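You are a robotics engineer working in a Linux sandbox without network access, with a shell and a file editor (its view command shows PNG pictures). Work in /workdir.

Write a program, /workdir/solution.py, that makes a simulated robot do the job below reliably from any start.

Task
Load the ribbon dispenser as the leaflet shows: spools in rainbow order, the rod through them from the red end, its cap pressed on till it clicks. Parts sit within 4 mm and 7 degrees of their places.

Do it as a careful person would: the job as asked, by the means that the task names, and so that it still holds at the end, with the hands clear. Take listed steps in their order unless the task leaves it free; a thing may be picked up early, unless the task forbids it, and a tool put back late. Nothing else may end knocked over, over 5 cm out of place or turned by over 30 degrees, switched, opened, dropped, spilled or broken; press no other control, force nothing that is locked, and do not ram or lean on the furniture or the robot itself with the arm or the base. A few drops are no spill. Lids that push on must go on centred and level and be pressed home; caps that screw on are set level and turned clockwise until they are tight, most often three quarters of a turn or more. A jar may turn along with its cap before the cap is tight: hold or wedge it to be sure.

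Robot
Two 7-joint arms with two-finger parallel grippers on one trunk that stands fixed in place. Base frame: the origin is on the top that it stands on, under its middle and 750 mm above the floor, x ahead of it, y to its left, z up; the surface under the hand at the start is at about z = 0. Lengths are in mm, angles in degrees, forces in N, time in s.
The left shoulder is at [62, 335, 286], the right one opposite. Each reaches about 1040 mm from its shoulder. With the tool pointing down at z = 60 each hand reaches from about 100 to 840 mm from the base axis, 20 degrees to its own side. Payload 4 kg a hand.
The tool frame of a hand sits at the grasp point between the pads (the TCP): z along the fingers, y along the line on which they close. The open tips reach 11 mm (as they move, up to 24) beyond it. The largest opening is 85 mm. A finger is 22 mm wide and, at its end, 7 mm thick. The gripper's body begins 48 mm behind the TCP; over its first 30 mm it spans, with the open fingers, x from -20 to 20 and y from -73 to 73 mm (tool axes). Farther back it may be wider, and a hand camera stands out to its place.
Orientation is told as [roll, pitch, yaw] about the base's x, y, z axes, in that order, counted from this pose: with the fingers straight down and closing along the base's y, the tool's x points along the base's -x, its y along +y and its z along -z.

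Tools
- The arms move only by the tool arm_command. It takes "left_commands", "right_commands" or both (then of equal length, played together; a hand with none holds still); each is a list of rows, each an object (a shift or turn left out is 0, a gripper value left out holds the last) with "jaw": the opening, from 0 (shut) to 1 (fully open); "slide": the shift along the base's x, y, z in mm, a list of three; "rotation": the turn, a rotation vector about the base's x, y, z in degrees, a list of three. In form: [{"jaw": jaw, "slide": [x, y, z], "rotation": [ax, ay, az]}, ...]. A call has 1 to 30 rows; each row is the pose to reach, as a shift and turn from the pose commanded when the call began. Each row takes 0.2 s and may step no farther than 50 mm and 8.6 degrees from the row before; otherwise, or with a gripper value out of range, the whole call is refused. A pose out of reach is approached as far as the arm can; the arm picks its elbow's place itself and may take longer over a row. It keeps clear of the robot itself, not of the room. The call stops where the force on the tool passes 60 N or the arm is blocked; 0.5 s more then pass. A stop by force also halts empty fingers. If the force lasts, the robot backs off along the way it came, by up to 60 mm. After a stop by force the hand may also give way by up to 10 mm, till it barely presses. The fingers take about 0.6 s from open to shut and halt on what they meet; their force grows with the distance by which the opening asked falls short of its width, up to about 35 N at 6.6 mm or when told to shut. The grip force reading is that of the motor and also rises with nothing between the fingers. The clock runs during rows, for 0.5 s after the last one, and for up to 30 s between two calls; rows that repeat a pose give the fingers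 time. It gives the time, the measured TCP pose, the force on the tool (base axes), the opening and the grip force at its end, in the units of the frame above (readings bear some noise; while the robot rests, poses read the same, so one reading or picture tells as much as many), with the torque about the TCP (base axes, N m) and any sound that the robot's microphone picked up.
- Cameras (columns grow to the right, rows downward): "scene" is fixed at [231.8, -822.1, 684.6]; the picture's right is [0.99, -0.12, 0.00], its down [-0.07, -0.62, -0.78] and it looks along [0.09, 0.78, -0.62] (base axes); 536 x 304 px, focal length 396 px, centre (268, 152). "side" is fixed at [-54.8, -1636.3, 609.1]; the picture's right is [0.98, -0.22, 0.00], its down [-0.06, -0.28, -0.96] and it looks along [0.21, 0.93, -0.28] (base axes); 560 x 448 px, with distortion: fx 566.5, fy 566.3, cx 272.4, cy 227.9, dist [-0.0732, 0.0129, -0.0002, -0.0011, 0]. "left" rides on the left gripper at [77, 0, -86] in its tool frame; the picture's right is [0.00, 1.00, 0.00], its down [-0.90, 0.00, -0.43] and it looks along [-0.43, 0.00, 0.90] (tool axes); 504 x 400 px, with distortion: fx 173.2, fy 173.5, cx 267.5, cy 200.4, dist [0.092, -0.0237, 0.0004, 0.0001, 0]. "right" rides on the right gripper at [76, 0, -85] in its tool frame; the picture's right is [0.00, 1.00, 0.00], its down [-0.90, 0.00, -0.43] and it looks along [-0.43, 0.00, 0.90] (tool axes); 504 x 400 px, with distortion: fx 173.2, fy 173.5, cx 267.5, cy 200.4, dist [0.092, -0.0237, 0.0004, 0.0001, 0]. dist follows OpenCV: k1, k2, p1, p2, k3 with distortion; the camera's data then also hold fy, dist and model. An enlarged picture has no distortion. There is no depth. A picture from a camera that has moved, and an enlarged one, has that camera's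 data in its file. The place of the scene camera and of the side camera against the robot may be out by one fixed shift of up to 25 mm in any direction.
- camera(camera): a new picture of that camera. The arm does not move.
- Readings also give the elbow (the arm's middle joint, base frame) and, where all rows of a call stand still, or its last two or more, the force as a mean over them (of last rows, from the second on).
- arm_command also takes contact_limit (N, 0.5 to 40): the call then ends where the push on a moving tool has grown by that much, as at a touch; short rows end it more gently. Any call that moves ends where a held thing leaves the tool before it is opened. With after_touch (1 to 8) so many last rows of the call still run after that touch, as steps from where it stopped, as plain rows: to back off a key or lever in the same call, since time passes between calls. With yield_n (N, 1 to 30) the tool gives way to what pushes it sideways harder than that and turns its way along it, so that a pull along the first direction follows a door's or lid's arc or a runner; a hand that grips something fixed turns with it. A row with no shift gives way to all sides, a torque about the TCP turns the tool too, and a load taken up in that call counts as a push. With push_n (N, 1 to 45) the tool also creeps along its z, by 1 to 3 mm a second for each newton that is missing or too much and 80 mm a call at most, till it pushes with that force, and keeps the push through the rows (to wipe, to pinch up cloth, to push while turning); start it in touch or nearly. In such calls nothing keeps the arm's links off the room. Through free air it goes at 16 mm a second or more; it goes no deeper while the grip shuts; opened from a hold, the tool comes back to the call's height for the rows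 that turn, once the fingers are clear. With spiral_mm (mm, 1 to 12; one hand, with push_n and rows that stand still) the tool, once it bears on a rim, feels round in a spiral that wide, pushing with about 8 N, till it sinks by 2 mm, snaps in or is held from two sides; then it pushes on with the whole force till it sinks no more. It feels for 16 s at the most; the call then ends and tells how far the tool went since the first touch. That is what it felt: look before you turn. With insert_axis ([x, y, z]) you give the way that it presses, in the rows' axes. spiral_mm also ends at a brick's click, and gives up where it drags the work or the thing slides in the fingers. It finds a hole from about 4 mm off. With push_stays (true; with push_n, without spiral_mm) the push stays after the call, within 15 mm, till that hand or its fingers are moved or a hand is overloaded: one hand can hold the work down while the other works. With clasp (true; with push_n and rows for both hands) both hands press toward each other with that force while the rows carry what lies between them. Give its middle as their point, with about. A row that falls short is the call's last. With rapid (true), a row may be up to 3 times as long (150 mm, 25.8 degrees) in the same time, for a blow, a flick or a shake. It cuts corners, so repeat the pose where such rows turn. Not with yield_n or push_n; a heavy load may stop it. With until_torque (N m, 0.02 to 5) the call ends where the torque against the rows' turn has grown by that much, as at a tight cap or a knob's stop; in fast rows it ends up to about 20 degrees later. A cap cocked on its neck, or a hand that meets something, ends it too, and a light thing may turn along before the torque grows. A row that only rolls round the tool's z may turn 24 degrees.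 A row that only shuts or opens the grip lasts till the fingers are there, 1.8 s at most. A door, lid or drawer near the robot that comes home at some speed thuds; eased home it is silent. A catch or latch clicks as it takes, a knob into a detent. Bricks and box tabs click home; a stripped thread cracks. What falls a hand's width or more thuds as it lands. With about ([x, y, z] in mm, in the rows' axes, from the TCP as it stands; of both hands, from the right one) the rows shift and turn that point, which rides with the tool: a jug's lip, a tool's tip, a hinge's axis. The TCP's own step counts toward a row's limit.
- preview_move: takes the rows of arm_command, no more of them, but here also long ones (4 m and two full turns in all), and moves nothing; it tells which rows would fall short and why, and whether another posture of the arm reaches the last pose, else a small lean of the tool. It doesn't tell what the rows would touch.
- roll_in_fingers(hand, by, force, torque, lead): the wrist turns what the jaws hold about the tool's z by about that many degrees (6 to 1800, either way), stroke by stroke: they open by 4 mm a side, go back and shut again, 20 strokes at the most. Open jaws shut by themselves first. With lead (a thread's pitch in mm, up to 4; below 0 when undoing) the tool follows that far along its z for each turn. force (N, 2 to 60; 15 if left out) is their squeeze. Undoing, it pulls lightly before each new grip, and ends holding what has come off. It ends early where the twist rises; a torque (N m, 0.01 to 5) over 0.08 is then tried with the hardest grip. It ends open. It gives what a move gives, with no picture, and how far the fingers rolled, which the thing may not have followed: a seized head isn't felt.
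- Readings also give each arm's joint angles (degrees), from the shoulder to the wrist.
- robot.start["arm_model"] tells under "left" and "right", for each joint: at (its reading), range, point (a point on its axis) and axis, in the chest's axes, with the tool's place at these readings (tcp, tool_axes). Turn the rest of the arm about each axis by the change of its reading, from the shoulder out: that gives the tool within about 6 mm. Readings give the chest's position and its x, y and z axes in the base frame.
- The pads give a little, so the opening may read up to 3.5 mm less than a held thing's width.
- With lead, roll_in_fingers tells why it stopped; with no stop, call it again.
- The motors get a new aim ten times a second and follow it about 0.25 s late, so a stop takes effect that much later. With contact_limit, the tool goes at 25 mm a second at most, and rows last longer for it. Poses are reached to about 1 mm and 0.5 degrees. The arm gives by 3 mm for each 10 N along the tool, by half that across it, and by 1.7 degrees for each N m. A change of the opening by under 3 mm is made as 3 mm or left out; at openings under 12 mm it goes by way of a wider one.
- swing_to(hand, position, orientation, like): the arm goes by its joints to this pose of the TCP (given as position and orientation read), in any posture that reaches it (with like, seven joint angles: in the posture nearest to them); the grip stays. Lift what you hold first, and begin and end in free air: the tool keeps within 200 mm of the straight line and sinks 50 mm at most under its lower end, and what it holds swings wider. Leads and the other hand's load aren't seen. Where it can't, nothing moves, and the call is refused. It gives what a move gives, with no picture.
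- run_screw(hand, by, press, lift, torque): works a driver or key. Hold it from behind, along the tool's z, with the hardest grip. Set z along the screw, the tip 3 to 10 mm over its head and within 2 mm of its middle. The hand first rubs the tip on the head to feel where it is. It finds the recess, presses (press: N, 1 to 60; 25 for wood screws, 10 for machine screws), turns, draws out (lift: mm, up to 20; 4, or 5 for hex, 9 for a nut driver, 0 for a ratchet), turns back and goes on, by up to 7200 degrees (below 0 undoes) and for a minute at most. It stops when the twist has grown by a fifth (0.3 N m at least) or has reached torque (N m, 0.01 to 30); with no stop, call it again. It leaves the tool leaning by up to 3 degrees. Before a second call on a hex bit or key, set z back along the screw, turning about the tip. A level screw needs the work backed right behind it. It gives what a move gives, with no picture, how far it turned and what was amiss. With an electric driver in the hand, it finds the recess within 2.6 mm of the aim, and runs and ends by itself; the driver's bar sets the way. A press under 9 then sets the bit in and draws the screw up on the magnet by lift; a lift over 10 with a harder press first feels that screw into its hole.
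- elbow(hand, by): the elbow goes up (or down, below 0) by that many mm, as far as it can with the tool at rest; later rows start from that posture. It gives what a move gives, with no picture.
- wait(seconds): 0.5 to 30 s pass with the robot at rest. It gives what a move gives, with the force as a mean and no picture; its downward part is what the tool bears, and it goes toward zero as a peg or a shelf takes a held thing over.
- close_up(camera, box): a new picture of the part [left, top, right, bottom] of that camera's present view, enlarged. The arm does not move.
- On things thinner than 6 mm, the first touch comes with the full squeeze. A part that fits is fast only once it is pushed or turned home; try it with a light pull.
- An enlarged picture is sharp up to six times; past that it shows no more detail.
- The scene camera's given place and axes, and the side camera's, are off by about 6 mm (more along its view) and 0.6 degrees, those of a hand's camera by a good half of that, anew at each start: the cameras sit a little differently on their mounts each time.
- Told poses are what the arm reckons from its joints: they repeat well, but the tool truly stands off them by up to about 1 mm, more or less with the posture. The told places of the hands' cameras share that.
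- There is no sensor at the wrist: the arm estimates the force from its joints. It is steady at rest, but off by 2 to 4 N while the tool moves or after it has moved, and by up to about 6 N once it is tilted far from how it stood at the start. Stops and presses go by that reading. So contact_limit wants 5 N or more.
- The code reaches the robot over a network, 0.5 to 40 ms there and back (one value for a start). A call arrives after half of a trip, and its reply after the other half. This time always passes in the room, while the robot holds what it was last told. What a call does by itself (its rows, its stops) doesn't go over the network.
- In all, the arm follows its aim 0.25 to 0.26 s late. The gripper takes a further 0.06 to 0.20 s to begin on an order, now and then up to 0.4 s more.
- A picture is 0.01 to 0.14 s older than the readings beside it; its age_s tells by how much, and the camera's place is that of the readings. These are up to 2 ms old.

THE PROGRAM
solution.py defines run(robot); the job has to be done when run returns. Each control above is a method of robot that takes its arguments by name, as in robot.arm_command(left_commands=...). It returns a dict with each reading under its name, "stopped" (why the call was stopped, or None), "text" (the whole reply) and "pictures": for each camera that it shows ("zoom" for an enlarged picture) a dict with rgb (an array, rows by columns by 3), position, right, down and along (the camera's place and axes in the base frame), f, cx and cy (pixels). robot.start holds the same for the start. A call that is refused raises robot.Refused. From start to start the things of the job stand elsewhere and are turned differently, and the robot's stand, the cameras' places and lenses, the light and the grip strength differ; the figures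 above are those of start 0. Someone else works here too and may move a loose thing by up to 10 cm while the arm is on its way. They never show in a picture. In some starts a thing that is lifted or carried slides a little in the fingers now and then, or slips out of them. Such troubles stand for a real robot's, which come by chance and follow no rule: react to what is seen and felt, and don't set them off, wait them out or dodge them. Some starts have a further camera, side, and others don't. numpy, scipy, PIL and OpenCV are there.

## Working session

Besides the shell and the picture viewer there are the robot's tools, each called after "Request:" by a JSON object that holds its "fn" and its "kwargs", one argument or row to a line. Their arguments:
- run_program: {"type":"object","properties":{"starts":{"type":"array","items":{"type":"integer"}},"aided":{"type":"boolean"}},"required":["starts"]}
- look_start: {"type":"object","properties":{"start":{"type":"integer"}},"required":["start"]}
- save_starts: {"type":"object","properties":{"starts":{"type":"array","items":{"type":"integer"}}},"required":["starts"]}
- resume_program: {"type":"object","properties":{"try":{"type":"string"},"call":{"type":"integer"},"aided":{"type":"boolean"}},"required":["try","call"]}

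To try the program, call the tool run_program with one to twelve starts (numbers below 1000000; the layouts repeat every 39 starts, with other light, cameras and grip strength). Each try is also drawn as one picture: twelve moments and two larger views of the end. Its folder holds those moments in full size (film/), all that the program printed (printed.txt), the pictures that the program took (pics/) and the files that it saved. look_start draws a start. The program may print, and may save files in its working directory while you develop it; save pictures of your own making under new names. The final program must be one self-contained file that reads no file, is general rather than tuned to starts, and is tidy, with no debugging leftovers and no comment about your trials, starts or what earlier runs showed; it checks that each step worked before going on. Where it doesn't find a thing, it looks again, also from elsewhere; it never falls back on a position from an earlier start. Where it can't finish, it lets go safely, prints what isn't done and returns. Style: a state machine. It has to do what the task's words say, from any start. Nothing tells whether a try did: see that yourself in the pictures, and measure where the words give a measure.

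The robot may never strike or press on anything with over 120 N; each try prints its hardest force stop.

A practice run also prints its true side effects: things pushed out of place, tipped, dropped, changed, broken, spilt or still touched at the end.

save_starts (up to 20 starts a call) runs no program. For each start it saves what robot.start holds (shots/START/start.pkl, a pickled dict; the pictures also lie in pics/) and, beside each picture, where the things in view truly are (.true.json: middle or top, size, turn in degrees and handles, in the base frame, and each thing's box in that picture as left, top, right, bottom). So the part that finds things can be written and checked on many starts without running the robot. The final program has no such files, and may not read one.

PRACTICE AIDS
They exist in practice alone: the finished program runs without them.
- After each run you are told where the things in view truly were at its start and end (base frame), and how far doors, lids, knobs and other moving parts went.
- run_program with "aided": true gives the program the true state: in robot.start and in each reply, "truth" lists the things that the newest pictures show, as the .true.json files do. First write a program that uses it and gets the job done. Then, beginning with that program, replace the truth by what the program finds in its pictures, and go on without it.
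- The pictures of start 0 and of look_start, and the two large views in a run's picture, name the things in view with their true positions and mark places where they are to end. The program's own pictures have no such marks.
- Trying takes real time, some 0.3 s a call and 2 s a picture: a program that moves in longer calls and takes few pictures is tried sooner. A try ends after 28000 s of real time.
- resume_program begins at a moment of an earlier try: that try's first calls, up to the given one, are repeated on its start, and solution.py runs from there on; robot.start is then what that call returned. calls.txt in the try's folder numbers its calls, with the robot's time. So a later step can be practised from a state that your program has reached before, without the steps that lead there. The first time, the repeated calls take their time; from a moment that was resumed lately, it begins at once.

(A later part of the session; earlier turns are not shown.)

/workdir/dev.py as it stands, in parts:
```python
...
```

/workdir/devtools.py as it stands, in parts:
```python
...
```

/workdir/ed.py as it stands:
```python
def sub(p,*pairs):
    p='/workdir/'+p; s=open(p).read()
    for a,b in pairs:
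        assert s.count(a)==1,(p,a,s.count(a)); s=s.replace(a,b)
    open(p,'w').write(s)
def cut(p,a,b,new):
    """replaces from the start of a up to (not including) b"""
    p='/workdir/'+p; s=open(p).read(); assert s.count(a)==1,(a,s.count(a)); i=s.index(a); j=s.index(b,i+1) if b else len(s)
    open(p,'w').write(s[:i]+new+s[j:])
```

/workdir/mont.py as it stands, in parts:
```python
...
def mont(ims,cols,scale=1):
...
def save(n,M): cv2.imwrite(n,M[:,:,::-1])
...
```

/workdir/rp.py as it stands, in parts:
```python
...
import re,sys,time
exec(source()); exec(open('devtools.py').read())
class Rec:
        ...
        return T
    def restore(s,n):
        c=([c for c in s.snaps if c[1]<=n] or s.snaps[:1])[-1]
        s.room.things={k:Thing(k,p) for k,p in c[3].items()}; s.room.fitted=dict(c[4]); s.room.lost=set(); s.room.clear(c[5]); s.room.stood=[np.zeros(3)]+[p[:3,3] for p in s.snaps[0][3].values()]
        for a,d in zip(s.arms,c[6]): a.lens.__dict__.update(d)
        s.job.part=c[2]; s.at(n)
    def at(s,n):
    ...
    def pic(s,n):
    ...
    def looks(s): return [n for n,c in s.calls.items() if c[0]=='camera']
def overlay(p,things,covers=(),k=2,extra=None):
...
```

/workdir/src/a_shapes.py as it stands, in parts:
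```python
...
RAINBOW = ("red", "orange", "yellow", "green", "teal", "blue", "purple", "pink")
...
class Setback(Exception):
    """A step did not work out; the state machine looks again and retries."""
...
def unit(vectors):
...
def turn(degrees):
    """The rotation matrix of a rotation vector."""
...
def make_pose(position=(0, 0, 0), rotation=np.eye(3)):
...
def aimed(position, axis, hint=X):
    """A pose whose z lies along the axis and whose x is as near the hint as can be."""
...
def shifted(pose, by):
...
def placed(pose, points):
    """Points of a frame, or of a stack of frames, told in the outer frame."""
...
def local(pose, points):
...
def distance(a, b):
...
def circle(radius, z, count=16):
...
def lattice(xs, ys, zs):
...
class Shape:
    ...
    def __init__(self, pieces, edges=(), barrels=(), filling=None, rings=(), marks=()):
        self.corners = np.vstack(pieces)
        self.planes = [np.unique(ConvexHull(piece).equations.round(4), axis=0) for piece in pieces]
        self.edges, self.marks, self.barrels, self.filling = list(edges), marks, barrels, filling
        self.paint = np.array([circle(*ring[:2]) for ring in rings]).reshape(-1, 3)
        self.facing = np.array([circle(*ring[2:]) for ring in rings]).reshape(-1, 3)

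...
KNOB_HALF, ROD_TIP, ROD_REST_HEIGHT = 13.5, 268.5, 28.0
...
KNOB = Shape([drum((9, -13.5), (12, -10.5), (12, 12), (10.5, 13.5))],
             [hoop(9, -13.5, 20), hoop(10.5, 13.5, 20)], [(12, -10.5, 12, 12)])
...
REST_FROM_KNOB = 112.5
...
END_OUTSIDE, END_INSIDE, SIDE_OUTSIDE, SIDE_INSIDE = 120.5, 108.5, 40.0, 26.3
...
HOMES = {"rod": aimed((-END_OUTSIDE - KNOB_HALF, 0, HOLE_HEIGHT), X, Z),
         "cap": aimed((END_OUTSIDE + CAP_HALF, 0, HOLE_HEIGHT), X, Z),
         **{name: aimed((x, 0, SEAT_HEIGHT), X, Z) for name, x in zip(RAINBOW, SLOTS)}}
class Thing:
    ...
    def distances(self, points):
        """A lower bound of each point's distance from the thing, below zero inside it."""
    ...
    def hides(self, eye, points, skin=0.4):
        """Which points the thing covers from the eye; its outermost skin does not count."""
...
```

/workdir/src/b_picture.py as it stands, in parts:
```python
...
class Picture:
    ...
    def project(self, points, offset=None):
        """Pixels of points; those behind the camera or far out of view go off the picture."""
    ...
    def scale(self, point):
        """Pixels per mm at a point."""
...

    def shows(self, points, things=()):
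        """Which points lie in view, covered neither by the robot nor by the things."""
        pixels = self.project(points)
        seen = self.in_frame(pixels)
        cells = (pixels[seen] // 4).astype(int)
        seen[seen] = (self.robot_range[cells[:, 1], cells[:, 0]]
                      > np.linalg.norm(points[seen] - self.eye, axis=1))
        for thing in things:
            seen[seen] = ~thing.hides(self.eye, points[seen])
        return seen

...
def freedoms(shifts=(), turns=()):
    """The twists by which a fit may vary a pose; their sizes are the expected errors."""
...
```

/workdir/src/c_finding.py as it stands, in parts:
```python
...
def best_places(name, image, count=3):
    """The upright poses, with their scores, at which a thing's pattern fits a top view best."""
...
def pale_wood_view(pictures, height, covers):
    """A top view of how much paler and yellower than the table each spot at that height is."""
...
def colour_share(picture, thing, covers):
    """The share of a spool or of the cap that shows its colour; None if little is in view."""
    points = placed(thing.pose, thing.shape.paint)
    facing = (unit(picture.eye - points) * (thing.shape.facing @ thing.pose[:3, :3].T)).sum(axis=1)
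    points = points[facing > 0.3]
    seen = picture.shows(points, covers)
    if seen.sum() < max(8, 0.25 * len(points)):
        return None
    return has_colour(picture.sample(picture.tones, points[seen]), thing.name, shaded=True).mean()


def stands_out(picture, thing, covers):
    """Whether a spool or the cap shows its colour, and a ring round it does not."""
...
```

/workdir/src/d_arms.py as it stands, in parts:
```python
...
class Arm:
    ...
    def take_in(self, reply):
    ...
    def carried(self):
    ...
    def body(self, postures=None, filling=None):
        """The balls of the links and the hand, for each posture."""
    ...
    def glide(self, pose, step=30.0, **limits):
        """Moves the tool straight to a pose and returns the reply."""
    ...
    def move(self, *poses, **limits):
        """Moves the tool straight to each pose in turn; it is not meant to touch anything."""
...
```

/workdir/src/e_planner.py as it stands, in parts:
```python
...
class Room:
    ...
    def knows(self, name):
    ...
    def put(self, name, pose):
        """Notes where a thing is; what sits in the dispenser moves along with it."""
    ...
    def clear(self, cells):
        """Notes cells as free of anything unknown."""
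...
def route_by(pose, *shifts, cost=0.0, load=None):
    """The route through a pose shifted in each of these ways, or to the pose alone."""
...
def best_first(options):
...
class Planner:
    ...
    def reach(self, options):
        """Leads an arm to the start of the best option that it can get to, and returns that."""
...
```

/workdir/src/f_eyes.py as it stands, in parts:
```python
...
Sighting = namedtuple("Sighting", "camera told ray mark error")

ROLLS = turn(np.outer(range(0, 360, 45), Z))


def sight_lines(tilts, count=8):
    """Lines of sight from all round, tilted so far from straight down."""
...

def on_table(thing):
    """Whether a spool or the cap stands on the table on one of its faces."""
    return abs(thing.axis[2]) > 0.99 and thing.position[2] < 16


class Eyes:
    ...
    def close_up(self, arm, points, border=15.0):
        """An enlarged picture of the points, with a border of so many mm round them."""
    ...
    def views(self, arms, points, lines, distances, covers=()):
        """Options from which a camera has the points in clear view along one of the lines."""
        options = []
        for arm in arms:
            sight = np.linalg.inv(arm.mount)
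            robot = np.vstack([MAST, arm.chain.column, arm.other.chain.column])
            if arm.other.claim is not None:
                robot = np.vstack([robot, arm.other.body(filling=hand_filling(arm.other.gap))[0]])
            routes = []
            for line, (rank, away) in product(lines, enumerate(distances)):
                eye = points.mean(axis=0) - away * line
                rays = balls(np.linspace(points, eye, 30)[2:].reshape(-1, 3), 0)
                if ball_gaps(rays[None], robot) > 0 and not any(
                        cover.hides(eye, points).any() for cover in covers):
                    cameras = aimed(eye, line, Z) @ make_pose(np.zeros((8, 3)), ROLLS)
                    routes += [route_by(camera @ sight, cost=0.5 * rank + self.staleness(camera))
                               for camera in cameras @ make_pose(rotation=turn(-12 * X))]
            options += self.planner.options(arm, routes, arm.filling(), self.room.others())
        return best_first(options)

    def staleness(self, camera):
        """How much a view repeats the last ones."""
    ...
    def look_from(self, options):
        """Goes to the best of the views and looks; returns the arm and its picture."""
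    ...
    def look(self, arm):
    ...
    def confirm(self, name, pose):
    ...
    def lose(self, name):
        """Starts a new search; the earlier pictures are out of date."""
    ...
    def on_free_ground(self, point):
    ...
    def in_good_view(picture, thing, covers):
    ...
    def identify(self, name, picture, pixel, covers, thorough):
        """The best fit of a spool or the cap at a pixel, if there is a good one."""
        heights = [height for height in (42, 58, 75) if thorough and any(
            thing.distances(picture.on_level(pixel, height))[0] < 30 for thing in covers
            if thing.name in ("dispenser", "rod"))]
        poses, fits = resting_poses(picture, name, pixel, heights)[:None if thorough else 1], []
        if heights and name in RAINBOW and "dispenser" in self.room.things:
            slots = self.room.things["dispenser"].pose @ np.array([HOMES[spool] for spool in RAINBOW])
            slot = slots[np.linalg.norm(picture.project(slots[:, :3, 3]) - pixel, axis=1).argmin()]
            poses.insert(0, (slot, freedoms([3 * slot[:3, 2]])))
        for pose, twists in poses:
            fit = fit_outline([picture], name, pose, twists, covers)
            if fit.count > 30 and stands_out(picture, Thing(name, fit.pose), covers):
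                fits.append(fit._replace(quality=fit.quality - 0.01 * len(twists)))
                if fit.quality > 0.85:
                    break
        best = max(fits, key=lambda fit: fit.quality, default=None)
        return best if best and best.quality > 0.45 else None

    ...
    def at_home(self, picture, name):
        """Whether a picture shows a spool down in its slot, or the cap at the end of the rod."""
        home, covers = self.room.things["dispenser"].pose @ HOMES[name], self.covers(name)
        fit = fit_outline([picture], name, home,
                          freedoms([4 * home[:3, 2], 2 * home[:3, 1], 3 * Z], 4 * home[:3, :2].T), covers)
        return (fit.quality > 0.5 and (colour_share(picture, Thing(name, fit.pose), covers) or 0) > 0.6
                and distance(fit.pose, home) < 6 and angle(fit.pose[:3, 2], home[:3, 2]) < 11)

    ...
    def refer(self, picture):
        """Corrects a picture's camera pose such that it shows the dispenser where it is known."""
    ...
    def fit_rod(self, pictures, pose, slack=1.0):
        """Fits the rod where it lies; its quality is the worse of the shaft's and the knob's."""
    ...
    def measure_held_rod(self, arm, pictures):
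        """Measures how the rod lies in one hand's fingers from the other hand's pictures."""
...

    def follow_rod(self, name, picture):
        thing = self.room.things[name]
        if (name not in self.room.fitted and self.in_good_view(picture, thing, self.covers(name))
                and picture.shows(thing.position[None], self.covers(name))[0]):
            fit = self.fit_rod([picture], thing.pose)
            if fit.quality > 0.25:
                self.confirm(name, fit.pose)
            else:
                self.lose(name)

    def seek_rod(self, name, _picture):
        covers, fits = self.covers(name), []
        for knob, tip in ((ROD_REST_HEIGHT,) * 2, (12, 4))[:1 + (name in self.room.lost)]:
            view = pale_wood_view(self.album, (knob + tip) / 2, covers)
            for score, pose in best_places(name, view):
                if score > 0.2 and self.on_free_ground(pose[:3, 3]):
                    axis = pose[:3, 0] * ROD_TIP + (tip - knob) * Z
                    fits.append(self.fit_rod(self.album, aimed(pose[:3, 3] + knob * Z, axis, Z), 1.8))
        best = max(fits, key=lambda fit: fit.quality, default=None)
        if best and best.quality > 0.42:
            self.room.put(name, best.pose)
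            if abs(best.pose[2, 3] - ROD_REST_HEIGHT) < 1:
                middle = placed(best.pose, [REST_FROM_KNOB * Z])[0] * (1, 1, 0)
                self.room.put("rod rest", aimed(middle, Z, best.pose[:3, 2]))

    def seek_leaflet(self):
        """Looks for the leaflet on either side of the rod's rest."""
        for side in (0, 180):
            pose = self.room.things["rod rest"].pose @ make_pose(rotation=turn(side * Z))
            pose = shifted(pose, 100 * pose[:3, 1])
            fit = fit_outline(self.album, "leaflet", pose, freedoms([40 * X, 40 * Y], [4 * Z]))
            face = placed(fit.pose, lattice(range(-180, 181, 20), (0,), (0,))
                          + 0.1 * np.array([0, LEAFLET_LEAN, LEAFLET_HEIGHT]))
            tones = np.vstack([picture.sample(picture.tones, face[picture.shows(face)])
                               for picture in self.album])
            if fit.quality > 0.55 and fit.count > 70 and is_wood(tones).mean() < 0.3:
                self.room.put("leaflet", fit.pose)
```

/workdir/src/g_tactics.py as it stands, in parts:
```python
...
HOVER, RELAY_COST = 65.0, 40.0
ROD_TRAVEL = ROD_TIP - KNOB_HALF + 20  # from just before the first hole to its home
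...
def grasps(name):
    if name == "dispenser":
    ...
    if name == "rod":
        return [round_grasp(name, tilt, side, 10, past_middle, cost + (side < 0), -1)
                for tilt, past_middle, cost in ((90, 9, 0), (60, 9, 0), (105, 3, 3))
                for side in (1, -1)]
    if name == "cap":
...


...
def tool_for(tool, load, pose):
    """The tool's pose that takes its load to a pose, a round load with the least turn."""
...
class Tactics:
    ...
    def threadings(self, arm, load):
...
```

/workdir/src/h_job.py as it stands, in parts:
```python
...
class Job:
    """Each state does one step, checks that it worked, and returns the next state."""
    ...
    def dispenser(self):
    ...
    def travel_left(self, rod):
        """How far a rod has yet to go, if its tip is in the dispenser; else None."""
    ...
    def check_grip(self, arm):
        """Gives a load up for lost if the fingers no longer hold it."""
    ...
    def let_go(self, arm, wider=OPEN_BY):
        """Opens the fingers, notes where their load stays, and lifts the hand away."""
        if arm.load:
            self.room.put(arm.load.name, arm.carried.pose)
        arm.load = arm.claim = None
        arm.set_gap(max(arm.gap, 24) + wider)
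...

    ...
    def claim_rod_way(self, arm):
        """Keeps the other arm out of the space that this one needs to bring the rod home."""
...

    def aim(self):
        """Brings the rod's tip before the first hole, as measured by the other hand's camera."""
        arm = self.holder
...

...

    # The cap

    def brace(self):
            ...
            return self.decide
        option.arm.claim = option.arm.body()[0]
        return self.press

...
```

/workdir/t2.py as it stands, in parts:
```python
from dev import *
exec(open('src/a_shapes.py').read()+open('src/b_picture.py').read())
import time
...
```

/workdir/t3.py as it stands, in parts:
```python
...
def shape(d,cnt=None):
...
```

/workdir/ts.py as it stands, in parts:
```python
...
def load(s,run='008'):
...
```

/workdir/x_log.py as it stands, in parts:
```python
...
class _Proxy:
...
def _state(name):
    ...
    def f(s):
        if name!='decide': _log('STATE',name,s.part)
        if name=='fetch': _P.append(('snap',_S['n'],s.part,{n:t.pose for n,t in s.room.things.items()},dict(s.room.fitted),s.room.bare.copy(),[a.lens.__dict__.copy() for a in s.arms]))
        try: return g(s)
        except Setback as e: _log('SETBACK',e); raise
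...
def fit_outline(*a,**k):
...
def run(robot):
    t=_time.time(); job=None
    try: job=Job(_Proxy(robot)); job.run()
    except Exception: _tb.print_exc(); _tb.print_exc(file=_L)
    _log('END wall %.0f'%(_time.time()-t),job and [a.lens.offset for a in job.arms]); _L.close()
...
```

View /workdir/start0/pics/000_scene.png

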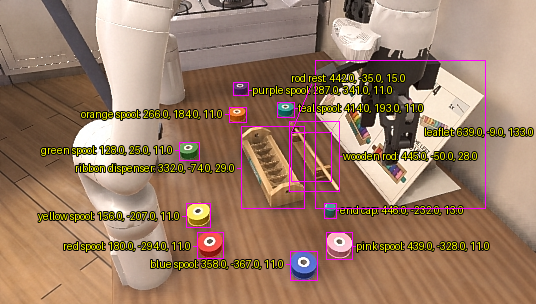

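```bash
cd /workdir && cat > tmp/e1.py <<'EOF'
from ed import *
sub('src/b_picture.py',
('''    def shows(self, points, things=()):
        """Which points lie in view, covered neither by the robot nor by the things."""''',
'''    def shows(self, points, things=(), skin=0.4):
        """Which points lie in view, covered neither by the robot nor by the things."""'''),
('seen[seen] = ~thing.hides(self.eye, points[seen])','seen[seen] = ~thing.hides(self.eye, points[seen], skin)'))
sub('src/c_finding.py',
('''    seen = picture.shows(points, covers)
    if seen.sum() < max(8, 0.25 * len(points)):''','''    seen = picture.shows(points, [cover for cover in covers if cover.name != "rod"], skin=-2.5)
    if seen.sum() < max(8, 0.2 * len(points)):'''))
sub('src/f_eyes.py',
('''            if fit.count > 30 and stands_out(picture, Thing(name, fit.pose), covers):
''','''            taken = any(cover.distances(fit.pose[None, :3, 3])[0] < 8 for cover in covers
                        if cover.name in (*RAINBOW, "cap"))
            if fit.count > 30 and not taken and stands_out(picture, Thing(name, fit.pose), covers):
'''),
('''                    cameras = aimed(eye, line, Z) @ make_pose(np.zeros((8, 3)), ROLLS)
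                    routes += [route_by(camera @ sight, cost=0.5 * rank + self.staleness(camera))
                               for camera in cameras @ make_pose(rotation=turn(-12 * X))]
''','''                    routes += [route_by(camera @ sight, cost=0.5 * rank + self.staleness(camera))
                               for camera in aimed(eye, line, Z) @ ROLLS
                               if np.all(local(camera, points) @ (0, 1, -FINGERS_SLOPE) < 0)]
'''),
('''

ROLLS = turn(np.outer(range(0, 360, 45), Z))
''','''
# A camera may be rolled about a line of sight, and is tipped so that its fingers,
# which begin at this slope below its axis, keep out of the view.
ROLLS = make_pose(np.zeros((8, 3)), turn(np.outer(range(0, 360, 45), Z)) @ turn(-12 * X))
FINGERS_SLOPE = 0.16
'''))
cut('src/f_eyes.py','    def follow_rod(','    def seek_leaflet','''    def follow_rod(self, name, picture):
        thing, covers = self.room.things[name], self.covers(name)
        if (picture.shows(placed(thing.pose, KNOB.corners), covers).mean() < 0.7
                or picture.scale(thing.position) < (0.7 if name in self.room.fitted else 0.4)):
            return
        if name in self.room.fitted:
            across = unit(np.cross(Z, thing.axis))
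            fit = fit_outline([picture], "knob", thing.pose, freedoms([6 * thing.axis, 2 * across]), covers)
            if fit.quality > 0.3:
                self.room.fit(name, np.linalg.inv(self.room.things["dispenser"].pose) @ fit.pose)
                self.confirmed.add(name)
            elif "dispenser" in self.confirmed:
                self.lose(name)
        elif self.in_good_view(picture, thing, covers):
            fit = self.fit_rod([picture], thing.pose)
            if fit.quality > 0.25:
                self.confirm(name, fit.pose)
            else:
                self.lose(name)

    def seek_rod(self, name, picture):
        """Seeks the rod on its rest; once it was lost, also on the table and in the dispenser."""
        covers, fits, lost = self.covers(name), [], name in self.room.lost
        for knob, tip in ((ROD_REST_HEIGHT,) * 2, (12, 4))[:1 + lost]:
            view = pale_wood_view(self.album, (knob + tip) / 2, covers)
            for score, pose in best_places(name, view):
                if score > 0.2 and self.on_free_ground(pose[:3, 3]):
                    axis = pose[:3, 0] * ROD_TIP + (tip - knob) * Z
                    fits.append(self.fit_rod(self.album, aimed(pose[:3, 3] + knob * Z, axis, Z), 1.8))
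        if lost and "dispenser" in self.confirmed:
            home = self.room.things["dispenser"].pose @ HOMES[name]
            fits += [self.fit_rod([picture], shifted(home, -left * home[:3, 2]), 0.7)
                     for left in range(0, 160, 14)]
        best = max(fits, key=lambda fit: fit.quality, default=None)
        if best and best.quality > 0.42:
            self.room.put(name, best.pose)
            if not lost:
                middle = placed(best.pose, [REST_FROM_KNOB * Z])[0] * (1, 1, 0)
                self.room.put("rod rest", aimed(middle, Z, best.pose[:3, 2]))

''')
sub('src/g_tactics.py',('((90, 9, 0), (60, 9, 0), (105, 3, 3))','((90, 6, 0), (60, 6, 0), (105, 1, 3))'))
cut('src/h_job.py','    def aim(self):','    # The cap','''    def rod_short_of_home(self, arm, left):
        """The pose of the tool that holds the rod on its line, with so far left to go."""
        home = self.tactics.home("rod")
        return tool_for(arm.pose, arm.load, shifted(home, -left * home[:3, 2]))

    def aim(self):
        """Brings the rod's tip before the first hole, as measured by the other hand's camera."""
        arm = self.holder
        options = self.tactics.threadings(arm, arm.load)
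        if not options:
            return self.set_down
        self.planner.reach(options)
        self.check_grip(arm)
        self.claim_rod_way(arm)
        before, pictures, wanted = self.dispenser, [], Z
        points = np.vstack([placed(arm.carried.pose, [(ROD_TIP - 70) * Z, ROD_TIP * Z]),
                            placed(before, lattice((-END_OUTSIDE, 0), (0,), (65,)))])
        for _ in range(2):
            views = self.eyes.views([arm.other], points, sight_lines((0, 20, 40, 55), 12), (220, 290))
            self.eyes.look_from(best_first(looking_along(views, points[1], wanted)))
            if "dispenser" not in self.eyes.confirmed or distance(before, self.dispenser) > 20:
                arm.claim = None
                return self.decide
            pictures.append(self.eyes.refer(self.eyes.close_up(arm.other, points, 45)))
            wanted = unit(np.cross(pictures[0].eye - points[1], arm.carried.axis))
        self.eyes.measure_held_rod(arm, pictures)
        tool = self.rod_short_of_home(arm, ROD_TRAVEL)
        arm.move(shifted(tool, 20 * Z), tool)
        expected = arm.carried.pose
        self.eyes.measure_held_rod(arm, [self.eyes.refer(self.eyes.close_up(arm.other, points, 45))])
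        if np.linalg.norm((arm.carried.pose - expected) @ (0, 0, ROD_TIP, 1)) > 3.5:
            raise Setback("the rod has shifted in the fingers")
        return self.thread

    def thread(self):
        """Pushes the rod home in stages; the dispenser would slide along if its tip were caught."""
        arm = self.holder
        left = self.travel_left(arm.carried) or ROD_TRAVEL
        for stage in (stage for stage in (240, 205, 160, 110, 60, 12, -1.5) if stage < left):
            before, goal = self.dispenser, self.rod_short_of_home(arm, stage)
            arm.glide(goal, contact_limit=12)
            self.check_grip(arm)
            self.eyes.look(arm.other)
            pushed = local(before, self.dispenser[:3, 3])[0]
            if (not self.room.knows("dispenser") or distance(arm.pose, goal) > 6
                    or (stage > 0 and pushed > 3)):
                arm.move(self.rod_short_of_home(arm, ROD_TRAVEL), contact_limit=12)
                self.inspected = set()
                raise Setback("the rod's tip was caught")
        self.let_go(arm)
        self.room.fit("rod", HOMES["rod"])
        return self.decide

''')
sub('src/f_eyes.py',('''def on_table(thing):''','''def looking_along(views, point, line):
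    """Makes those views cheaper that see a point along a line."""
    return [view._replace(cost=view.cost - 10 * abs(
        unit((view.route.poses[0] @ view.arm.mount)[:3, 3] - point) @ line)) for view in views]


def on_table(thing):'''))
sub('src/h_job.py',
('''        option.arm.claim = option.arm.body()[0]
''','''        arm, slack = option.arm, self.travel_left(self.room.things["rod"])
        arm.move(shifted(arm.pose, max(slack, 0) * self.dispenser[:3, 0]))
        self.room.fit("rod", HOMES["rod"])
        arm.claim = arm.body()[0]
'''),
('''                if arm.load:
                    arm.glide(shifted(arm.pose, HOVER * Z))
''','''                if arm.load and not (arm.load.name == "rod" and self.travel_left(arm.carried)):
                    arm.glide(shifted(arm.pose, HOVER * Z))
'''))
sub('x_log.py',
("""        if name=='fetch': _P.append(('snap',_S['n'],s.part,{n:t.pose for n,t in s.room.things.items()},dict(s.room.fitted),s.room.bare.copy(),[a.lens.__dict__.copy() for a in s.arms]))
""","""        if name not in('decide','survey'): _P.append(('snap',_S['n'],s.part,{n:t.pose for n,t in s.room.things.items()},dict(s.room.fitted),s.room.bare.copy(),[a.lens.__dict__.copy() for a in s.arms],dict(state=name,lost=set(s.room.lost),stood=list(s.room.stood),loads=[a.load and (a.load.name,a.load.pose) for a in s.arms],claims=[a.claim for a in s.arms],votes=s.eyes.label_votes,sightings=[tuple(x) for x in s.eyes.sightings],moves=dict(s.eyes.moves),inspected=set(s.inspected))))
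"""),
("""    try: job=Job(_Proxy(robot)); job.run()
""","""    try:
        px=_Proxy(robot)
        if '_RES' in globals():
            px.start,c=_RES; _P[0]=('start',px.start); job=Job(px); job.arms[0].take_in(robot.start); _restore(job,c); _S['n0']=c[1]
            job.survey=getattr(job,c[7]['state'])
        else: job=Job(px)
        job.run()
"""))
open('devtools.py','a').write('''
def _restore(job,c):
    r=job.room; r.things={k:Thing(k,p) for k,p in c[3].items()}; r.fitted=dict(c[4]); r.lost=set(); r.clear(c[5]); job.part=c[2]
    for a,d in zip(job.arms,c[6]): a.lens.__dict__.update(d)
    if len(c)>7:
        x=c[7]; r.lost=set(x['lost']); r.stood=x['stood']; job.eyes.label_votes=x['votes']; job.eyes.sightings=[Sighting(*v) for v in x['sightings']]; job.eyes.moves.update(x['moves']); job.inspected=x['inspected']
        for a,l,cl in zip(job.arms,x['loads'],x['claims']): a.load=l and Thing(*l); a.claim=cl
''')
cut('rp.py','    def restore','    def at(','''    def restore(s,n):
        c=([c for c in s.snaps if c[1]<=n] or s.snaps[:1])[-1]
        s.room.stood=[np.zeros(3)]+[p[:3,3] for p in s.snaps[0][3].values()]; _restore(s.job,c); s.at(n)
''')
open('mkres.py','w').write('''# mkres.py RUN call [extra files]: builds a solution that resumes from the last snapshot at or before that call
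import sys,pickle,zlib,base64,os
P=pickle.load(open(f'runs/{sys.argv[1]}/calls.pkl','rb')); c=[c for c in P if c[0]=='snap' and c[1]<=int(sys.argv[2])][-1]
blob=base64.b64encode(zlib.compress(pickle.dumps((P[0][1],c)))).decode()
open('tmp/res.py','w').write(f"\\nimport zlib as _z, base64 as _b\\n_RES=_pk.loads(_z.decompress(_b.b64decode('{blob}')))\\n")
os.system('./build.sh devtools.py x_log.py tmp/res.py '+' '.join(sys.argv[3:])); print('resume at call',c[1],c[7]['state'],c[2])
''')
EOF
PYTHONPATH=. python tmp/e1.py && ./build.sh devtools.py x_log.py && cat > tmp/t1.py <<'EOF'
from rp import *
for run in ('011_start0','011_start23'):
    r=Rec(run)
    for n in r.looks():
        r.restore(n)
        if not r.room.fitted: continue
        p=r.pic(n); out=[]
        if np.linalg.norm(p.eye-r.room.things['dispenser'].position)>330: continue
        try: r.eyes.refer(p)
        except Setback: continue
        for name in r.room.fitted:
            if name in RAINBOW:
                c=colour_share(p,r.room.things[name],r.eyes.covers(name)); out.append('--' if c is None else '%d'%(c*99))
        print(n,' '.join(out),end=' | ')
    print()
EOF
PYTHONPATH=. python tmp/t1.py
```

```text
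2280 solution.pyTraceback (most recent call last):
  File "/workdir/tmp/t1.py", line 1, in <module>
    from rp import *
  File "/workdir/rp.py", line 2, in <module>
    from dev import *
  File "/workdir/dev.py", line 1, in <module>
    import json,pickle,glob,numpy as np,cv2
ModuleNotFoundError: No module named 'cv2'
```

```bash
cd /workdir && echo $PYTHONPATH; cat > py <<'EOF'
#!/bin/bash
cd /workdir; PYTHONPATH=/workdir:$PYTHONPATH exec python "$@"
EOF
chmod +x py; ./py tmp/t1.py
```

```text
41 99 | 56 99 | 62 99 99 | 74 99 19 | 80 99 99 99 | 91 0 0 66 | 97 66 72 99 99 | 110 99 99 99 0 | 116 99 99 99 99 92 | 126 -- 0 11 0 66 | 132 -- 33 99 99 99 99 | 142 -- 0 0 11 0 60 | 148 -- 33 88 66 99 99 99 | 159 -- -- -- 99 99 99 92 | 165 -- -- -- -- 99 99 99 | 167 99 99 99 99 99 93 99 | 172 66 33 99 99 -- 99 99 | 178 -- 0 22 0 -- 99 99 | 190 -- 0 0 0 -- 99 99 | 202 -- 0 0 0 -- 99 99 | 214 -- 0 11 0 -- 99 99 | 226 -- 0 0 0 -- 99 99 | 238 -- 0 0 0 -- 99 99 | 250 -- 0 11 0 -- 99 99 | 265 99 99 99 -- -- -- -- | 
34 90 | 50 64 | 56 79 90 | 67 0 73 | 73 66 76 99 | 86 0 0 69 | 92 66 66 79 93 | 104 -- 0 0 62 | 110 66 66 66 79 90 | 121 -- -- -- -- 94 | 127 -- -- -- -- 66 88 | 131 -- -- -- -- -- -- | 138 -- -- 66 0 0 68 | 144 -- -- 77 66 66 85 99 | 162 -- -- -- -- 99 99 99 | 168 -- -- -- -- 99 99 99 | 171 99 99 99 99 93 82 66 99 | 174 99 99 99 99 99 -- -- -- | 183 -- -- -- -- -- -- -- -- | 188 79 59 99 99 99 99 99 59 | 221 99 99 99 -- -- -- -- -- | 224 99 82 99 99 99 99 84 79 | 229 99 88 99 99 99 93 99 0 | 233 99 99 99 99 99 -- -- -- | 236 99 -- 99 99 99 99 66 99 | 246 -- -- -- 85 88 -- -- -- | 277 99 90 99 99 99 82 49 81 | 
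```

```bash
cd /workdir && cat > tmp/t2.py <<'EOF'
from rp import *
from mont import *
ims=[]
for run,ns in (('011_start0',(132,172)),('011_start23',(110,229))):
    r=Rec(run)
    for n in ns:
        r.restore(n); p=r.pic(n); r.eyes.refer(p); pts=[]
        for name in r.room.fitted:
            if name in RAINBOW:
                t=r.room.things[name]; points=placed(t.pose,t.shape.paint)
                facing = (unit(p.eye - points) * (t.shape.facing @ t.pose[:3, :3].T)).sum(axis=1)
                points = points[facing > 0.3]; pts.append(points[p.shows(points,r.eyes.covers(name),-2.5)])
        im=overlay(p,[],k=3,extra=np.vstack(pts)); c=(p.project(np.vstack(pts).mean(0))*3).astype(int)
        x,y=np.clip(c[0]-300,0,1512-600),np.clip(c[1]-220,0,1200-440); ims.append(im[y:y+440,x:x+600])
save('tmp/m.png',mont(ims,2,1))
EOF
./py tmp/t2.py
```

```text
(no output)
```

View /workdir/tmp/m.png

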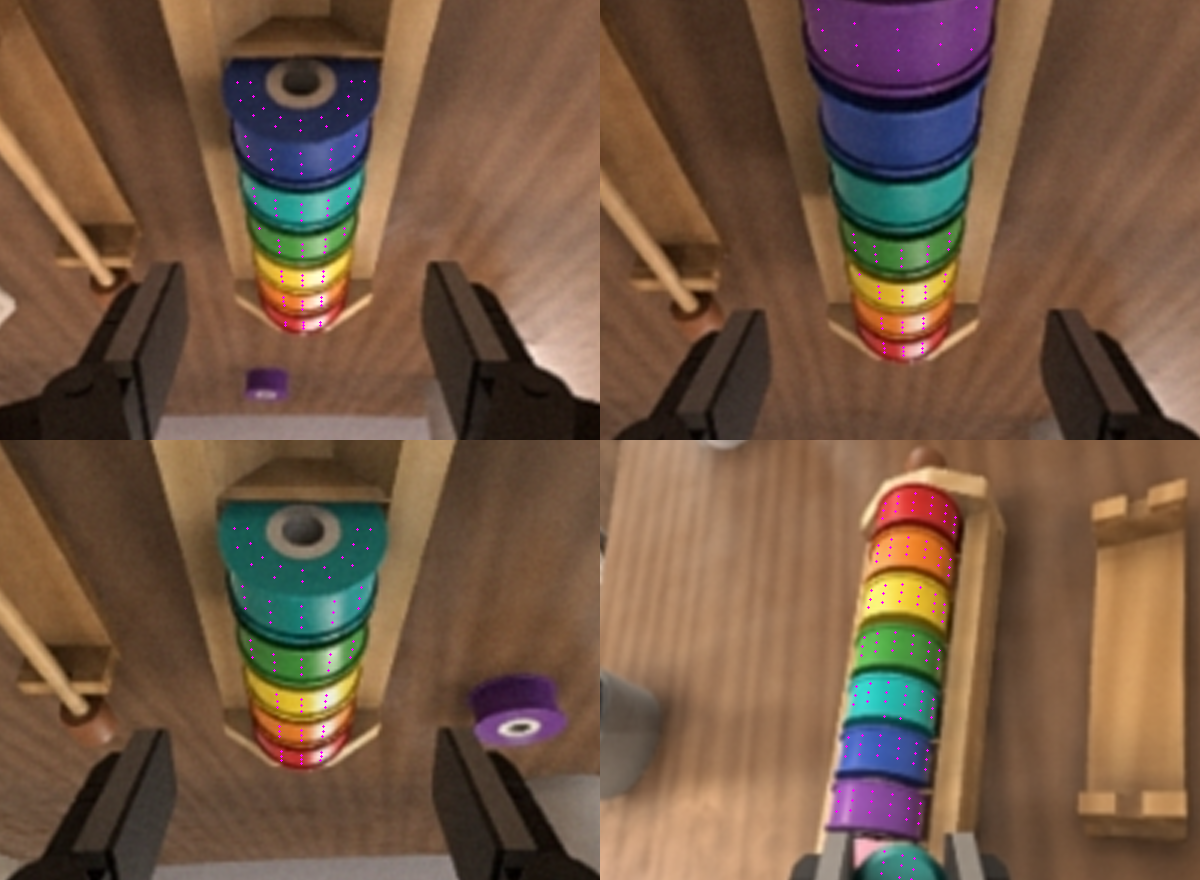

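```bash
cd /workdir && cat > tmp/e1.py <<'EOF'
from ed import *
sub('src/a_shapes.py',('circle(*ring[:2]) for','circle(*ring[:2], 40) for'),('circle(*ring[2:]) for','circle(*ring[2:], 40) for'))
sub('src/c_finding.py',('max(8, 0.2 * len(points))','max(15, 0.2 * len(points))'))
sub('src/f_eyes.py',('covers) or 0) > 0.6\n                and distance','covers) or 0) > 0.45\n                and distance'))
EOF
./py tmp/e1.py && ./build.sh devtools.py x_log.py
```

```text
2280 solution.py
```

Request:
{"fn": "run_program", "kwargs": {
  "starts": [0,23],
  "aided": true
}}

```text
start 0: the program ran to its end; ended at 336 s after 201 calls; force stops 0; side effects: none; picture: runs/012_start0/film.png
truly, at the start (base frame, mm): ribbon dispenser middle [332.0, -74.0, 29.0], turned -78.0 degrees; red spool middle [180.0, -294.0, 11.0], turned 172.0 degrees; orange spool middle [266.0, 184.0, 11.0], turned -171.0 degrees; yellow spool middle [156.0, -207.0, 11.0], turned 126.0 degrees; green spool middle [128.0, 25.0, 11.0], turned 19.0 degrees; teal spool middle [414.0, 193.0, 11.0], turned 48.0 degrees; blue spool middle [358.0, -367.0, 11.0], turned 161.0 degrees; purple spool middle [287.0, 341.0, 11.0], turned -46.0 degrees; pink spool middle [439.0, -328.0, 11.0], turned 64.0 degrees; wooden rod middle [445.0, -50.0, 28.0], turned -168.0 degrees; end cap middle [446.0, -232.0, 13.0], turned 15.0 degrees; leaflet middle [639.0, -9.0, 133.0], turned -78.0 degrees; rod rest middle [442.0, -35.0, 15.0], turned -78.0 degrees; flameless candle middle [501.0, -709.0, 32.0], turned -79.0 degrees
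truly, at the end (base frame, mm): ribbon dispenser middle [332.0, -74.0, 29.0], turned -78.0 degrees; red spool middle [312.0, 21.0, 40.0], turned -168.0 degrees; orange spool middle [318.0, -7.0, 40.0], turned -168.0 degrees; yellow spool middle [324.0, -34.0, 40.0], turned -168.0 degrees; green spool middle [329.0, -61.0, 40.0], turned -169.0 degrees; teal spool middle [335.0, -88.0, 39.0], turned 12.0 degrees; blue spool middle [341.0, -115.0, 40.0], turned 12.0 degrees; purple spool middle [346.0, -142.0, 39.0], turned -168.0 degrees; pink spool middle [352.0, -168.0, 39.0], turned 12.0 degrees; wooden rod middle [314.0, 66.0, 8.0], turned -95.0 degrees; end cap middle [446.0, -232.0, 13.0], turned 15.0 degrees; rod rest middle [442.0, -35.0, 15.0], turned -78.0 degrees; burner cap middle [287.0, 757.0, 185.0], turned -79.0 degrees; burner grate middle [170.0, 734.0, 185.0], turned -79.0 degrees
aim (rod): no arm has a free way there
aim (rod): no arm has a free way there
aim (rod): no arm has a free way there
aim (rod): no arm has a free way there
aim (rod): no arm has a free way there
aim (rod): no arm has a free way there
aim (rod): no arm has a free way there
aim (rod): no arm has a free way there
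Not done: rod, cap
t=336 calls=197 wall=249

start 23: the program ran to its end; ended at 726 s after 378 calls; force stops 0; side effects: none; picture: runs/012_start23/film.png
truly, at the start (base frame, mm): ribbon dispenser middle [284.0, 3.0, 29.0], turned -90.0 degrees; red spool middle [486.0, -294.0, 11.0], turned -83.0 degrees; orange spool middle [465.0, 269.0, 11.0], turned 63.0 degrees; yellow spool middle [195.0, -350.0, 11.0], turned -97.0 degrees; green spool middle [290.0, 378.0, 11.0], turned 154.0 degrees; teal spool middle [322.0, 264.0, 11.0], turned 124.0 degrees; blue spool middle [358.0, -294.0, 11.0], turned -31.0 degrees; purple spool middle [157.0, 153.0, 11.0], turned 113.0 degrees; pink spool middle [308.0, -215.0, 11.0], turned -80.0 degrees; wooden rod middle [399.0, 3.0, 28.0], turned 180.0 degrees; end cap middle [238.0, -244.0, 13.0], turned -57.0 degrees; leaflet middle [597.0, 2.0, 133.0], turned -90.0 degrees; rod rest middle [399.0, 18.0, 15.0], turned -90.0 degrees
truly, at the end (base frame, mm): ribbon dispenser middle [444.0, -55.0, 29.0], turned -130.0 degrees; red spool middle [506.0, 19.0, 40.0], turned 140.0 degrees; orange spool middle [489.0, -2.0, 39.0], turned -40.0 degrees; yellow spool middle [471.0, -23.0, 39.0], turned -40.0 degrees; green spool middle [453.0, -45.0, 39.0], turned -40.0 degrees; teal spool middle [435.0, -67.0, 39.0], turned 140.0 degrees; blue spool middle [417.0, -88.0, 39.0], turned -40.0 degrees; purple spool middle [400.0, -109.0, 39.0], turned -40.0 degrees; pink spool middle [382.0, -130.0, 40.0], turned 140.0 degrees; wooden rod middle [448.0, -51.0, 39.0], turned 140.0 degrees; end cap middle [358.0, -159.0, 39.0], turned -40.0 degrees; burner cap middle [287.0, 828.0, 185.0], turned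 -79.0 degrees; burner grate middle [170.0, 805.0, 185.0], turned -79.0 degrees
aim (rod): the rod has shifted in the fingers
thread (rod): the rod's tip was caught
aim (rod): the rod has shifted in the fingers
press (cap): the cap has not clicked
set_down (rod): the right arm was stopped: stopped (right hand): the held thing left the tool; the commanded pose is now the measured one
search (rod): no arm has a free way there
Not done: rod
t=726 calls=373 wall=653
```

```bash
cd /workdir && sed -n '/STATE inspect/,$p' runs/012_start23/log.txt | cut -c1-200 | head -130; echo; sed -n '/STATE inspect/,$p' runs/012_start0/log.txt | cut -c1-200 | head -30
```

```text
 317.2 #167 STATE inspect rod
 320.6 #168   reach right 1.5 [294.5   0.6 189.6] [-2.8  0.  -9.6] dq 3
 320.6 #169   look cap:1.9 dis:1.2 rod:0.2 | lost [] votes 3.0 leaf
 320.6 #169   refer ('dispenser', 0.85, 328) [-0.1 -0.  -0.2]
 320.6 #169   home? red True ('red', 0.81, 55) [-0.1 -0.1 -0.5]
 320.6 #169   home? orange True ('orange', 0.77, 51) [-0.8  0.4  0.1]
 320.6 #169   home? yellow True ('yellow', 0.65, 53) [0.1 0.3 0.6]
 320.6 #169   home? green True ('green', 0.55, 53) [-0.2  0.1  0.1]
 320.6 #169   home? teal True ('teal', 0.56, 56) [-0.4  0.5  0.8]
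 320.6 #169   home? blue True ('blue', 0.67, 53) [-0.7  0.5  0.2]
 320.6 #169   home? purple True ('purple', 0.72, 52) [0.6 0.6 0.4]
 320.6 #169   home? pink True ('pink', 0.66, 47) [-2.2  0.2 -1. ]
 320.6 #169 STATE fetch rod
 326.7 #170   reach left 6.0 [419.6 146.2 106.1] [-2.2 -5.  -8.4] dq 0
 327.8 #172   look dis:3.7 rod:2.2 | lost [] votes 3.2 leaf
 332.6 #175   grip 24.0
 334.0 #176 STATE aim rod
 337.7 #178   reach left 4.4 [290.9 425.   98.2] [-4.4 -5.  -7.5] dq 1
 341.7 #179   reach right -7.2 [226.2 118.  262.7] [ 2.3 -0.  -9.7] dq 1
 341.7 #180   look cap:2.6 dis:0.2 | lost [] votes 3.2 leaf
 341.7 #181   refer ('dispenser', 0.93, 237) [ 0.3 -0.  -2.6]
 347.0 #182   reach right -2.7 [351.7  73.9 174. ] [-5.   5.2 -6.9] dq 0
 347.0 #183   look dis:1.0 | lost [] votes 3.5 leaf
 347.0 #184   refer ('dispenser', 0.88, 153) [-0.1  0.1 -0.6]
 347.0 #184   hold [('dispenser', 0.88, 153), ('rod', 0.86, 212)] [-0.  -1.1 -1.5] 2.9
 348.2 #185   glide off [ 1.   0.4 -0.7] [ 0.2 -0.3  0.1]
 349.1 #187   refer ('dispenser', 0.89, 153) [-0.1  0.1 -0.7]
 349.1 #187   hold [('dispenser', 0.89, 153), ('rod', 0.72, 173)] [ 1.  -0.7 -0.9] 0.9
 349.1 #187 SETBACK the rod has shifted in the fingers
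 349.1 #187 STATE recover rod
 350.6 #188 STATE aim rod
 351.5 #189   reach left 5.2 [290.7 426.4  96.1] [-4.3 -5.3 -7.3] dq 2
 355.3 #190   reach right -6.4 [329.7 116.7 264.8] [-2.3  0.7 -9.7] dq 2
 355.3 #191   look dis:0.9 | lost [] votes 3.5 leaf
 355.3 #192   refer ('dispenser', 0.94, 225) [ 0.1  0.  -1.1]
 361.6 #193   reach right -4.4 [190.2 110.8 165.4] [ 6.6 -1.1 -7.5] dq 1
 361.6 #194   look cap:3.2 dis:1.1 | lost [] votes 4.5 leaf
 361.6 #195   refer ('dispenser', 0.83, 258) [ 0.6 -0.1 -1.5]
 361.6 #195   hold [('dispenser', 0.83, 258), ('rod', 0.91, 161)] [-1.2  1.   0.7] 3.4
 363.8 #198   refer ('dispenser', 0.82, 259) [ 0.7 -0.2 -1.5]
 363.8 #198   hold [('dispenser', 0.82, 259), ('rod', 0.93, 75)] [ 0.1 -0.   0.1] 0.0
 363.8 #198 STATE thread rod
 366.1 #200   look cap:3.3 dis:1.1 | lost [] votes 5.5 leaf
 368.4 #202   look cap:3.2 dis:1.2 | lost [] votes 6.5 leaf
 371.2 #204   look cap:3.3 dis:1.1 | lost [] votes 7.5 leaf
 374.2 #206   look cap:3.2 dis:1.5 | lost [] votes 8.5 leaf
 377.2 #208   look cap:3.3 dis:2.1 | lost [] votes 9.5 leaf
 380.1 #210   LOSE dispenser [('dispenser', 0.79, 251), ('dispenser', 0.42, 259), ('dispenser', 0.3, 260)]
 380.1 #210   look cap:3.2 | lost [] votes 0.0 leaf
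 390.4 #211 SETBACK the rod's tip was caught
 390.4 #211 STATE recover rod
 391.8 #212 STATE aim rod
 392.6 #213   reach left 4.5 [299.3 390.3  95.9] [-4.2 -5.8 -7. ] dq 0
 396.3 #214   reach right -8.4 [232.6  82.2 192.5] [ 2.3 -0.  -9.7] dq 2
 396.3 #215   look cap:2.1 dis:0.8 | lost [] votes 0.0 leaf
 396.3 #216   refer ('dispenser', 0.93, 220) [ 0.1 -0.1 -1.7]
 401.0 #217   reach right -5.2 [393.5  21.5 228.1] [-5.7  3.3 -7.5] dq 1
 401.0 #218   look dis:2.2 | lost [] votes 0.4 leaf
 401.0 #219   refer ('dispenser', 0.88, 169) [-0.5 -0.3 -0.4]
 401.0 #219   hold [('dispenser', 0.88, 169), ('rod', 0.82, 164)] [0.5 0.7 0.5] 0.6
 403.2 #222   refer ('dispenser', 0.87, 172) [-0.5 -0.2 -0.3]
 403.2 #222   hold [('dispenser', 0.87, 172), ('rod', 0.68, 98)] [-2.1 -0.3  1.1] 0.5
 403.2 #222 SETBACK the rod has shifted in the fingers
 403.2 #222 STATE recover rod
 404.6 #223 STATE aim rod
 405.6 #224   reach left 4.0 [296.5 392.4  95.7] [-4.2 -5.6 -7.1] dq 1
 409.6 #225   reach right -7.3 [279.5  73.1 204.2] [-0.6 -1.  -9.9] dq 1
 409.6 #226   look dis:1.5 | lost [] votes 0.4 leaf
 409.6 #227   refer ('dispenser', 0.88, 214) [-0.2 -0.1 -1.4]
 415.6 #228   reach right -6.2 [251.4  83.6 199.8] [ 4.5  0.  -8.9] dq 1
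 415.6 #229   look dis:1.4 | lost [] votes 1.4 leaf
 415.6 #230   refer ('dispenser', 0.86, 211) [ 0.7 -0.2 -1.5]
 415.6 #230   hold [('dispenser', 0.86, 211), ('rod', 0.9, 139)] [ 2.2  0.2 -0.6] 0.3
 417.8 #233   refer ('dispenser', 0.85, 212) [ 0.7 -0.2 -1.5]
 417.8 #233   hold [('dispenser', 0.85, 212), ('rod', 0.94, 84)] [ 0.2 -0.1  0.2] 0.1
 417.8 #233 STATE thread rod
 420.1 #235   look dis:1.4 | lost [] votes 2.4 leaf
 422.4 #237   look dis:1.3 | lost [] votes 3.4 leaf
 425.2 #238   glide off [ 0.3 -0.9  1.2] [ 0.3 -0.2 -0.2]
 425.2 #239   look dis:1.4 | lost [] votes 4.4 leaf
 428.1 #240   glide off [-0.5  0.7 -0.9] [ 0.   0.4 -0.1]
 428.1 #241   look dis:1.7 | lost [] votes 5.4 leaf
 431.2 #243   look dis:0.8 | lost [] votes 6.4 leaf
 434.1 #245   look dis:1.4 | lost [] votes 7.4 leaf
 435.6 #247   look dis:1.6 | lost [] votes 8.4 leaf
 439.2 #250 STATE fetch cap
 449.1 #253   reach right 8.4 [ 244.1 -249.9   94.7] [-6.1  3.5 -7.1] dq 2
 450.3 #255   look cap:1.4 dis:0.4 | lost [] votes 8.4 leaf
 454.9 #258   grip 24.0
 456.2 #259 STATE brace cap
 459.4 #260   reach left 7.7 [311.  114.5 117.5] [-2.4 -4.9 -8.4] dq 1
 460.3 #262   look dis:3.0 rod:2.8 | lost [] votes 8.4 leaf
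 464.8 #265   grip 24.0
 465.7 #266 STATE press cap
 469.6 #268 REFUSED swing_to it found no way there; nothing moved
 476.9 #271   reach right 4.5 [ 282.7 -217.6  111. ] [-3.3  7.2 -6.1] dq 2
 476.9 #272   look dis:1.2 | lost [] votes 8.4 leaf
 478.4 #274   refer ('dispenser', 0.94, 49) [ 0.4 -1.2  0.1]
 478.4 #274   hold [('dispenser', 0.94, 49), ('cap', 0.87, 95)] [-0.8  0.4 -0.2] 0.0
 483.8 #276    ! arm_command  ['heard: snap'] [array([-0.9, 15.8,  3.4]), array([ -1.1, -19.1,   1.6])]
 483.8 #276   glide off [ 2.  -7.4 -0.4] [-0.5 -0.1 -0. ]
 483.8 #276 SETBACK the cap has not clicked
 483.8 #276 STATE recover cap
 487.2 #279   glide off [-0.6 -2.8  0.5] [-0.3  0.1 -0.1]
 488.5 #280 STATE brace cap
 489.4 #281   reach left 7.5 [310.6 116.5 118.3] [-2.4 -4.9 -8.4] dq 0
 490.4 #283   LOSE dispenser [('dispenser', -0.04, 269), ('dispenser', 0.0, 260), ('dispenser', -0.04, 243)]
 490.4 #283   look rod:144.1 | lost [] votes 0.0 leaf
 490.4 #283 STATE brace cap
 491.9 #284   reach left 9.2 [283.7 123.  118.4] [-2.6 -4.8 -8.4] dq 1
 492.8 #286   look dis:14.2 | lost [] votes 0.0 leaf
 492.8 #286   LOSE rod [('dispenser', 0.38, 211), ('dispenser', 0.39, 208), ('dispenser', 0.32, 218)]
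 492.8 #286 STATE search rod
 495.9 #287   reach left 0.7 [334.9 109.6 216.2] [-4.4 -0.  -9. ] dq 1
 495.9 #288   look dis:18.1 | lost [] votes 0.4 leaf
 495.9 #288 STATE set_down rod
 504.5 #289    ! swing_to stopped (right hand): the held thing left the tool; the commanded pose [] [array([-1.5, -0.5,  0.1]), array([-1.9, -0.5, -0.9])]
 504.5 #289 SETBACK the right arm was stopped: stopped (right hand): the held thing left the tool; the commanded pose is now the measured one
 504.5 #289 STATE recover rod
 504.5 #289   LOSE cap [('knob', 0.12, 49), ('rod', 0.17, 122), ('knob', 0.1, 48)]
 504.5 #289 STATE search rod
 516.5 #293   reach left 0.4 [ 299.8 -144.5  228.1] [ 2.4  0.1 -9.7] dq 0
 516.5 #294   LOSE dispenser [('dispenser', 0.04, 203), ('dispenser', 0.05, 241), ('dispenser', 0.04, 274)]
 516.5 #294   home? cap True ('cap', 0.55, 92) [ 1.2  0.7 -0. ]
 516.5 #294   look  | lost [] votes 0.0 leaf
 516.5 #294 STATE inspect rod
 519.8 #295   reach left 0.4 [435.3  -9.6 180.4] [-1.3 -3.6 -9.2] dq 0
 519.8 #296   look dis:1.3 | lost [] votes 0.0 leaf
 519.8 #296   refer ('dispenser', 0.89, 267) [-0.2  0.1 -1.6]
 519.8 #296   home? red True ('red', 0.81, 57) [-1.1  0.3  1.5]

 281.8 #161 STATE inspect rod
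 284.4 #162   reach right 1.8 [341.2 -67.6 190.1] [-2.  -2.  -9.6] dq 0
 284.4 #163   look cap:1.9 dis:1.8 | lost [] votes 2.0 leaf
 284.4 #163   refer ('dispenser', 0.86, 331) [-0.1  0.  -0.4]
 284.4 #163   home? red True ('red', 0.69, 54) [-1.3 -0.4 -0.1]
 284.4 #163   home? orange True ('orange', 0.64, 50) [0.8 0.2 0.1]
 284.4 #163   home? yellow True ('yellow', 0.71, 53) [-0.1  0.6 -0.7]
 284.4 #163   home? green True ('green', 0.71, 53) [-0.   0.4  0.1]
 284.4 #163   home? teal True ('teal', 0.79, 52) [0.9 0.7 0.3]
 284.4 #163   home? blue True ('blue', 0.8, 61) [0.9 0.5 0.2]
 284.4 #163   home? purple True ('purple', 0.8, 50) [0.3 0.3 0.3]
 284.4 #163   home? pink True ('pink', 0.75, 48) [0.4 0.  0.1]
 284.4 #163 STATE fetch rod
 288.2 #164   reach right 4.1 [417.7  80.6 106.6] [ -0.  -0. -10.] dq 0
 289.5 #166   look dis:2.2 rod:0.6 | lost [] votes 2.0 leaf
 294.2 #169   grip 24.0
 295.6 #170 STATE aim rod
 303.6 #174   reach right 2.8 [246.4 330.5  98.3] [  0.  -0. -10.] dq 2
 303.6 #174 SETBACK no arm has a free way there
 303.6 #174 STATE recover rod
 303.6 #174 STATE aim rod
 306.3 #176   reach right 2.8 [246.6 330.4  98.4] [  0.  -0. -10.] dq 2
 306.3 #176 SETBACK no arm has a free way there
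 306.3 #176 STATE recover rod
 306.3 #176 STATE aim rod
 309.0 #178   reach right 2.8 [246.6 330.4  98.4] [  0.  -0. -10.] dq 2
 309.0 #178 SETBACK no arm has a free way there
 309.0 #178 STATE recover rod
 309.0 #178 STATE aim rod
 311.6 #180   reach right 2.8 [246.6 330.4  98.4] [  0.  -0. -10.] dq 2
```

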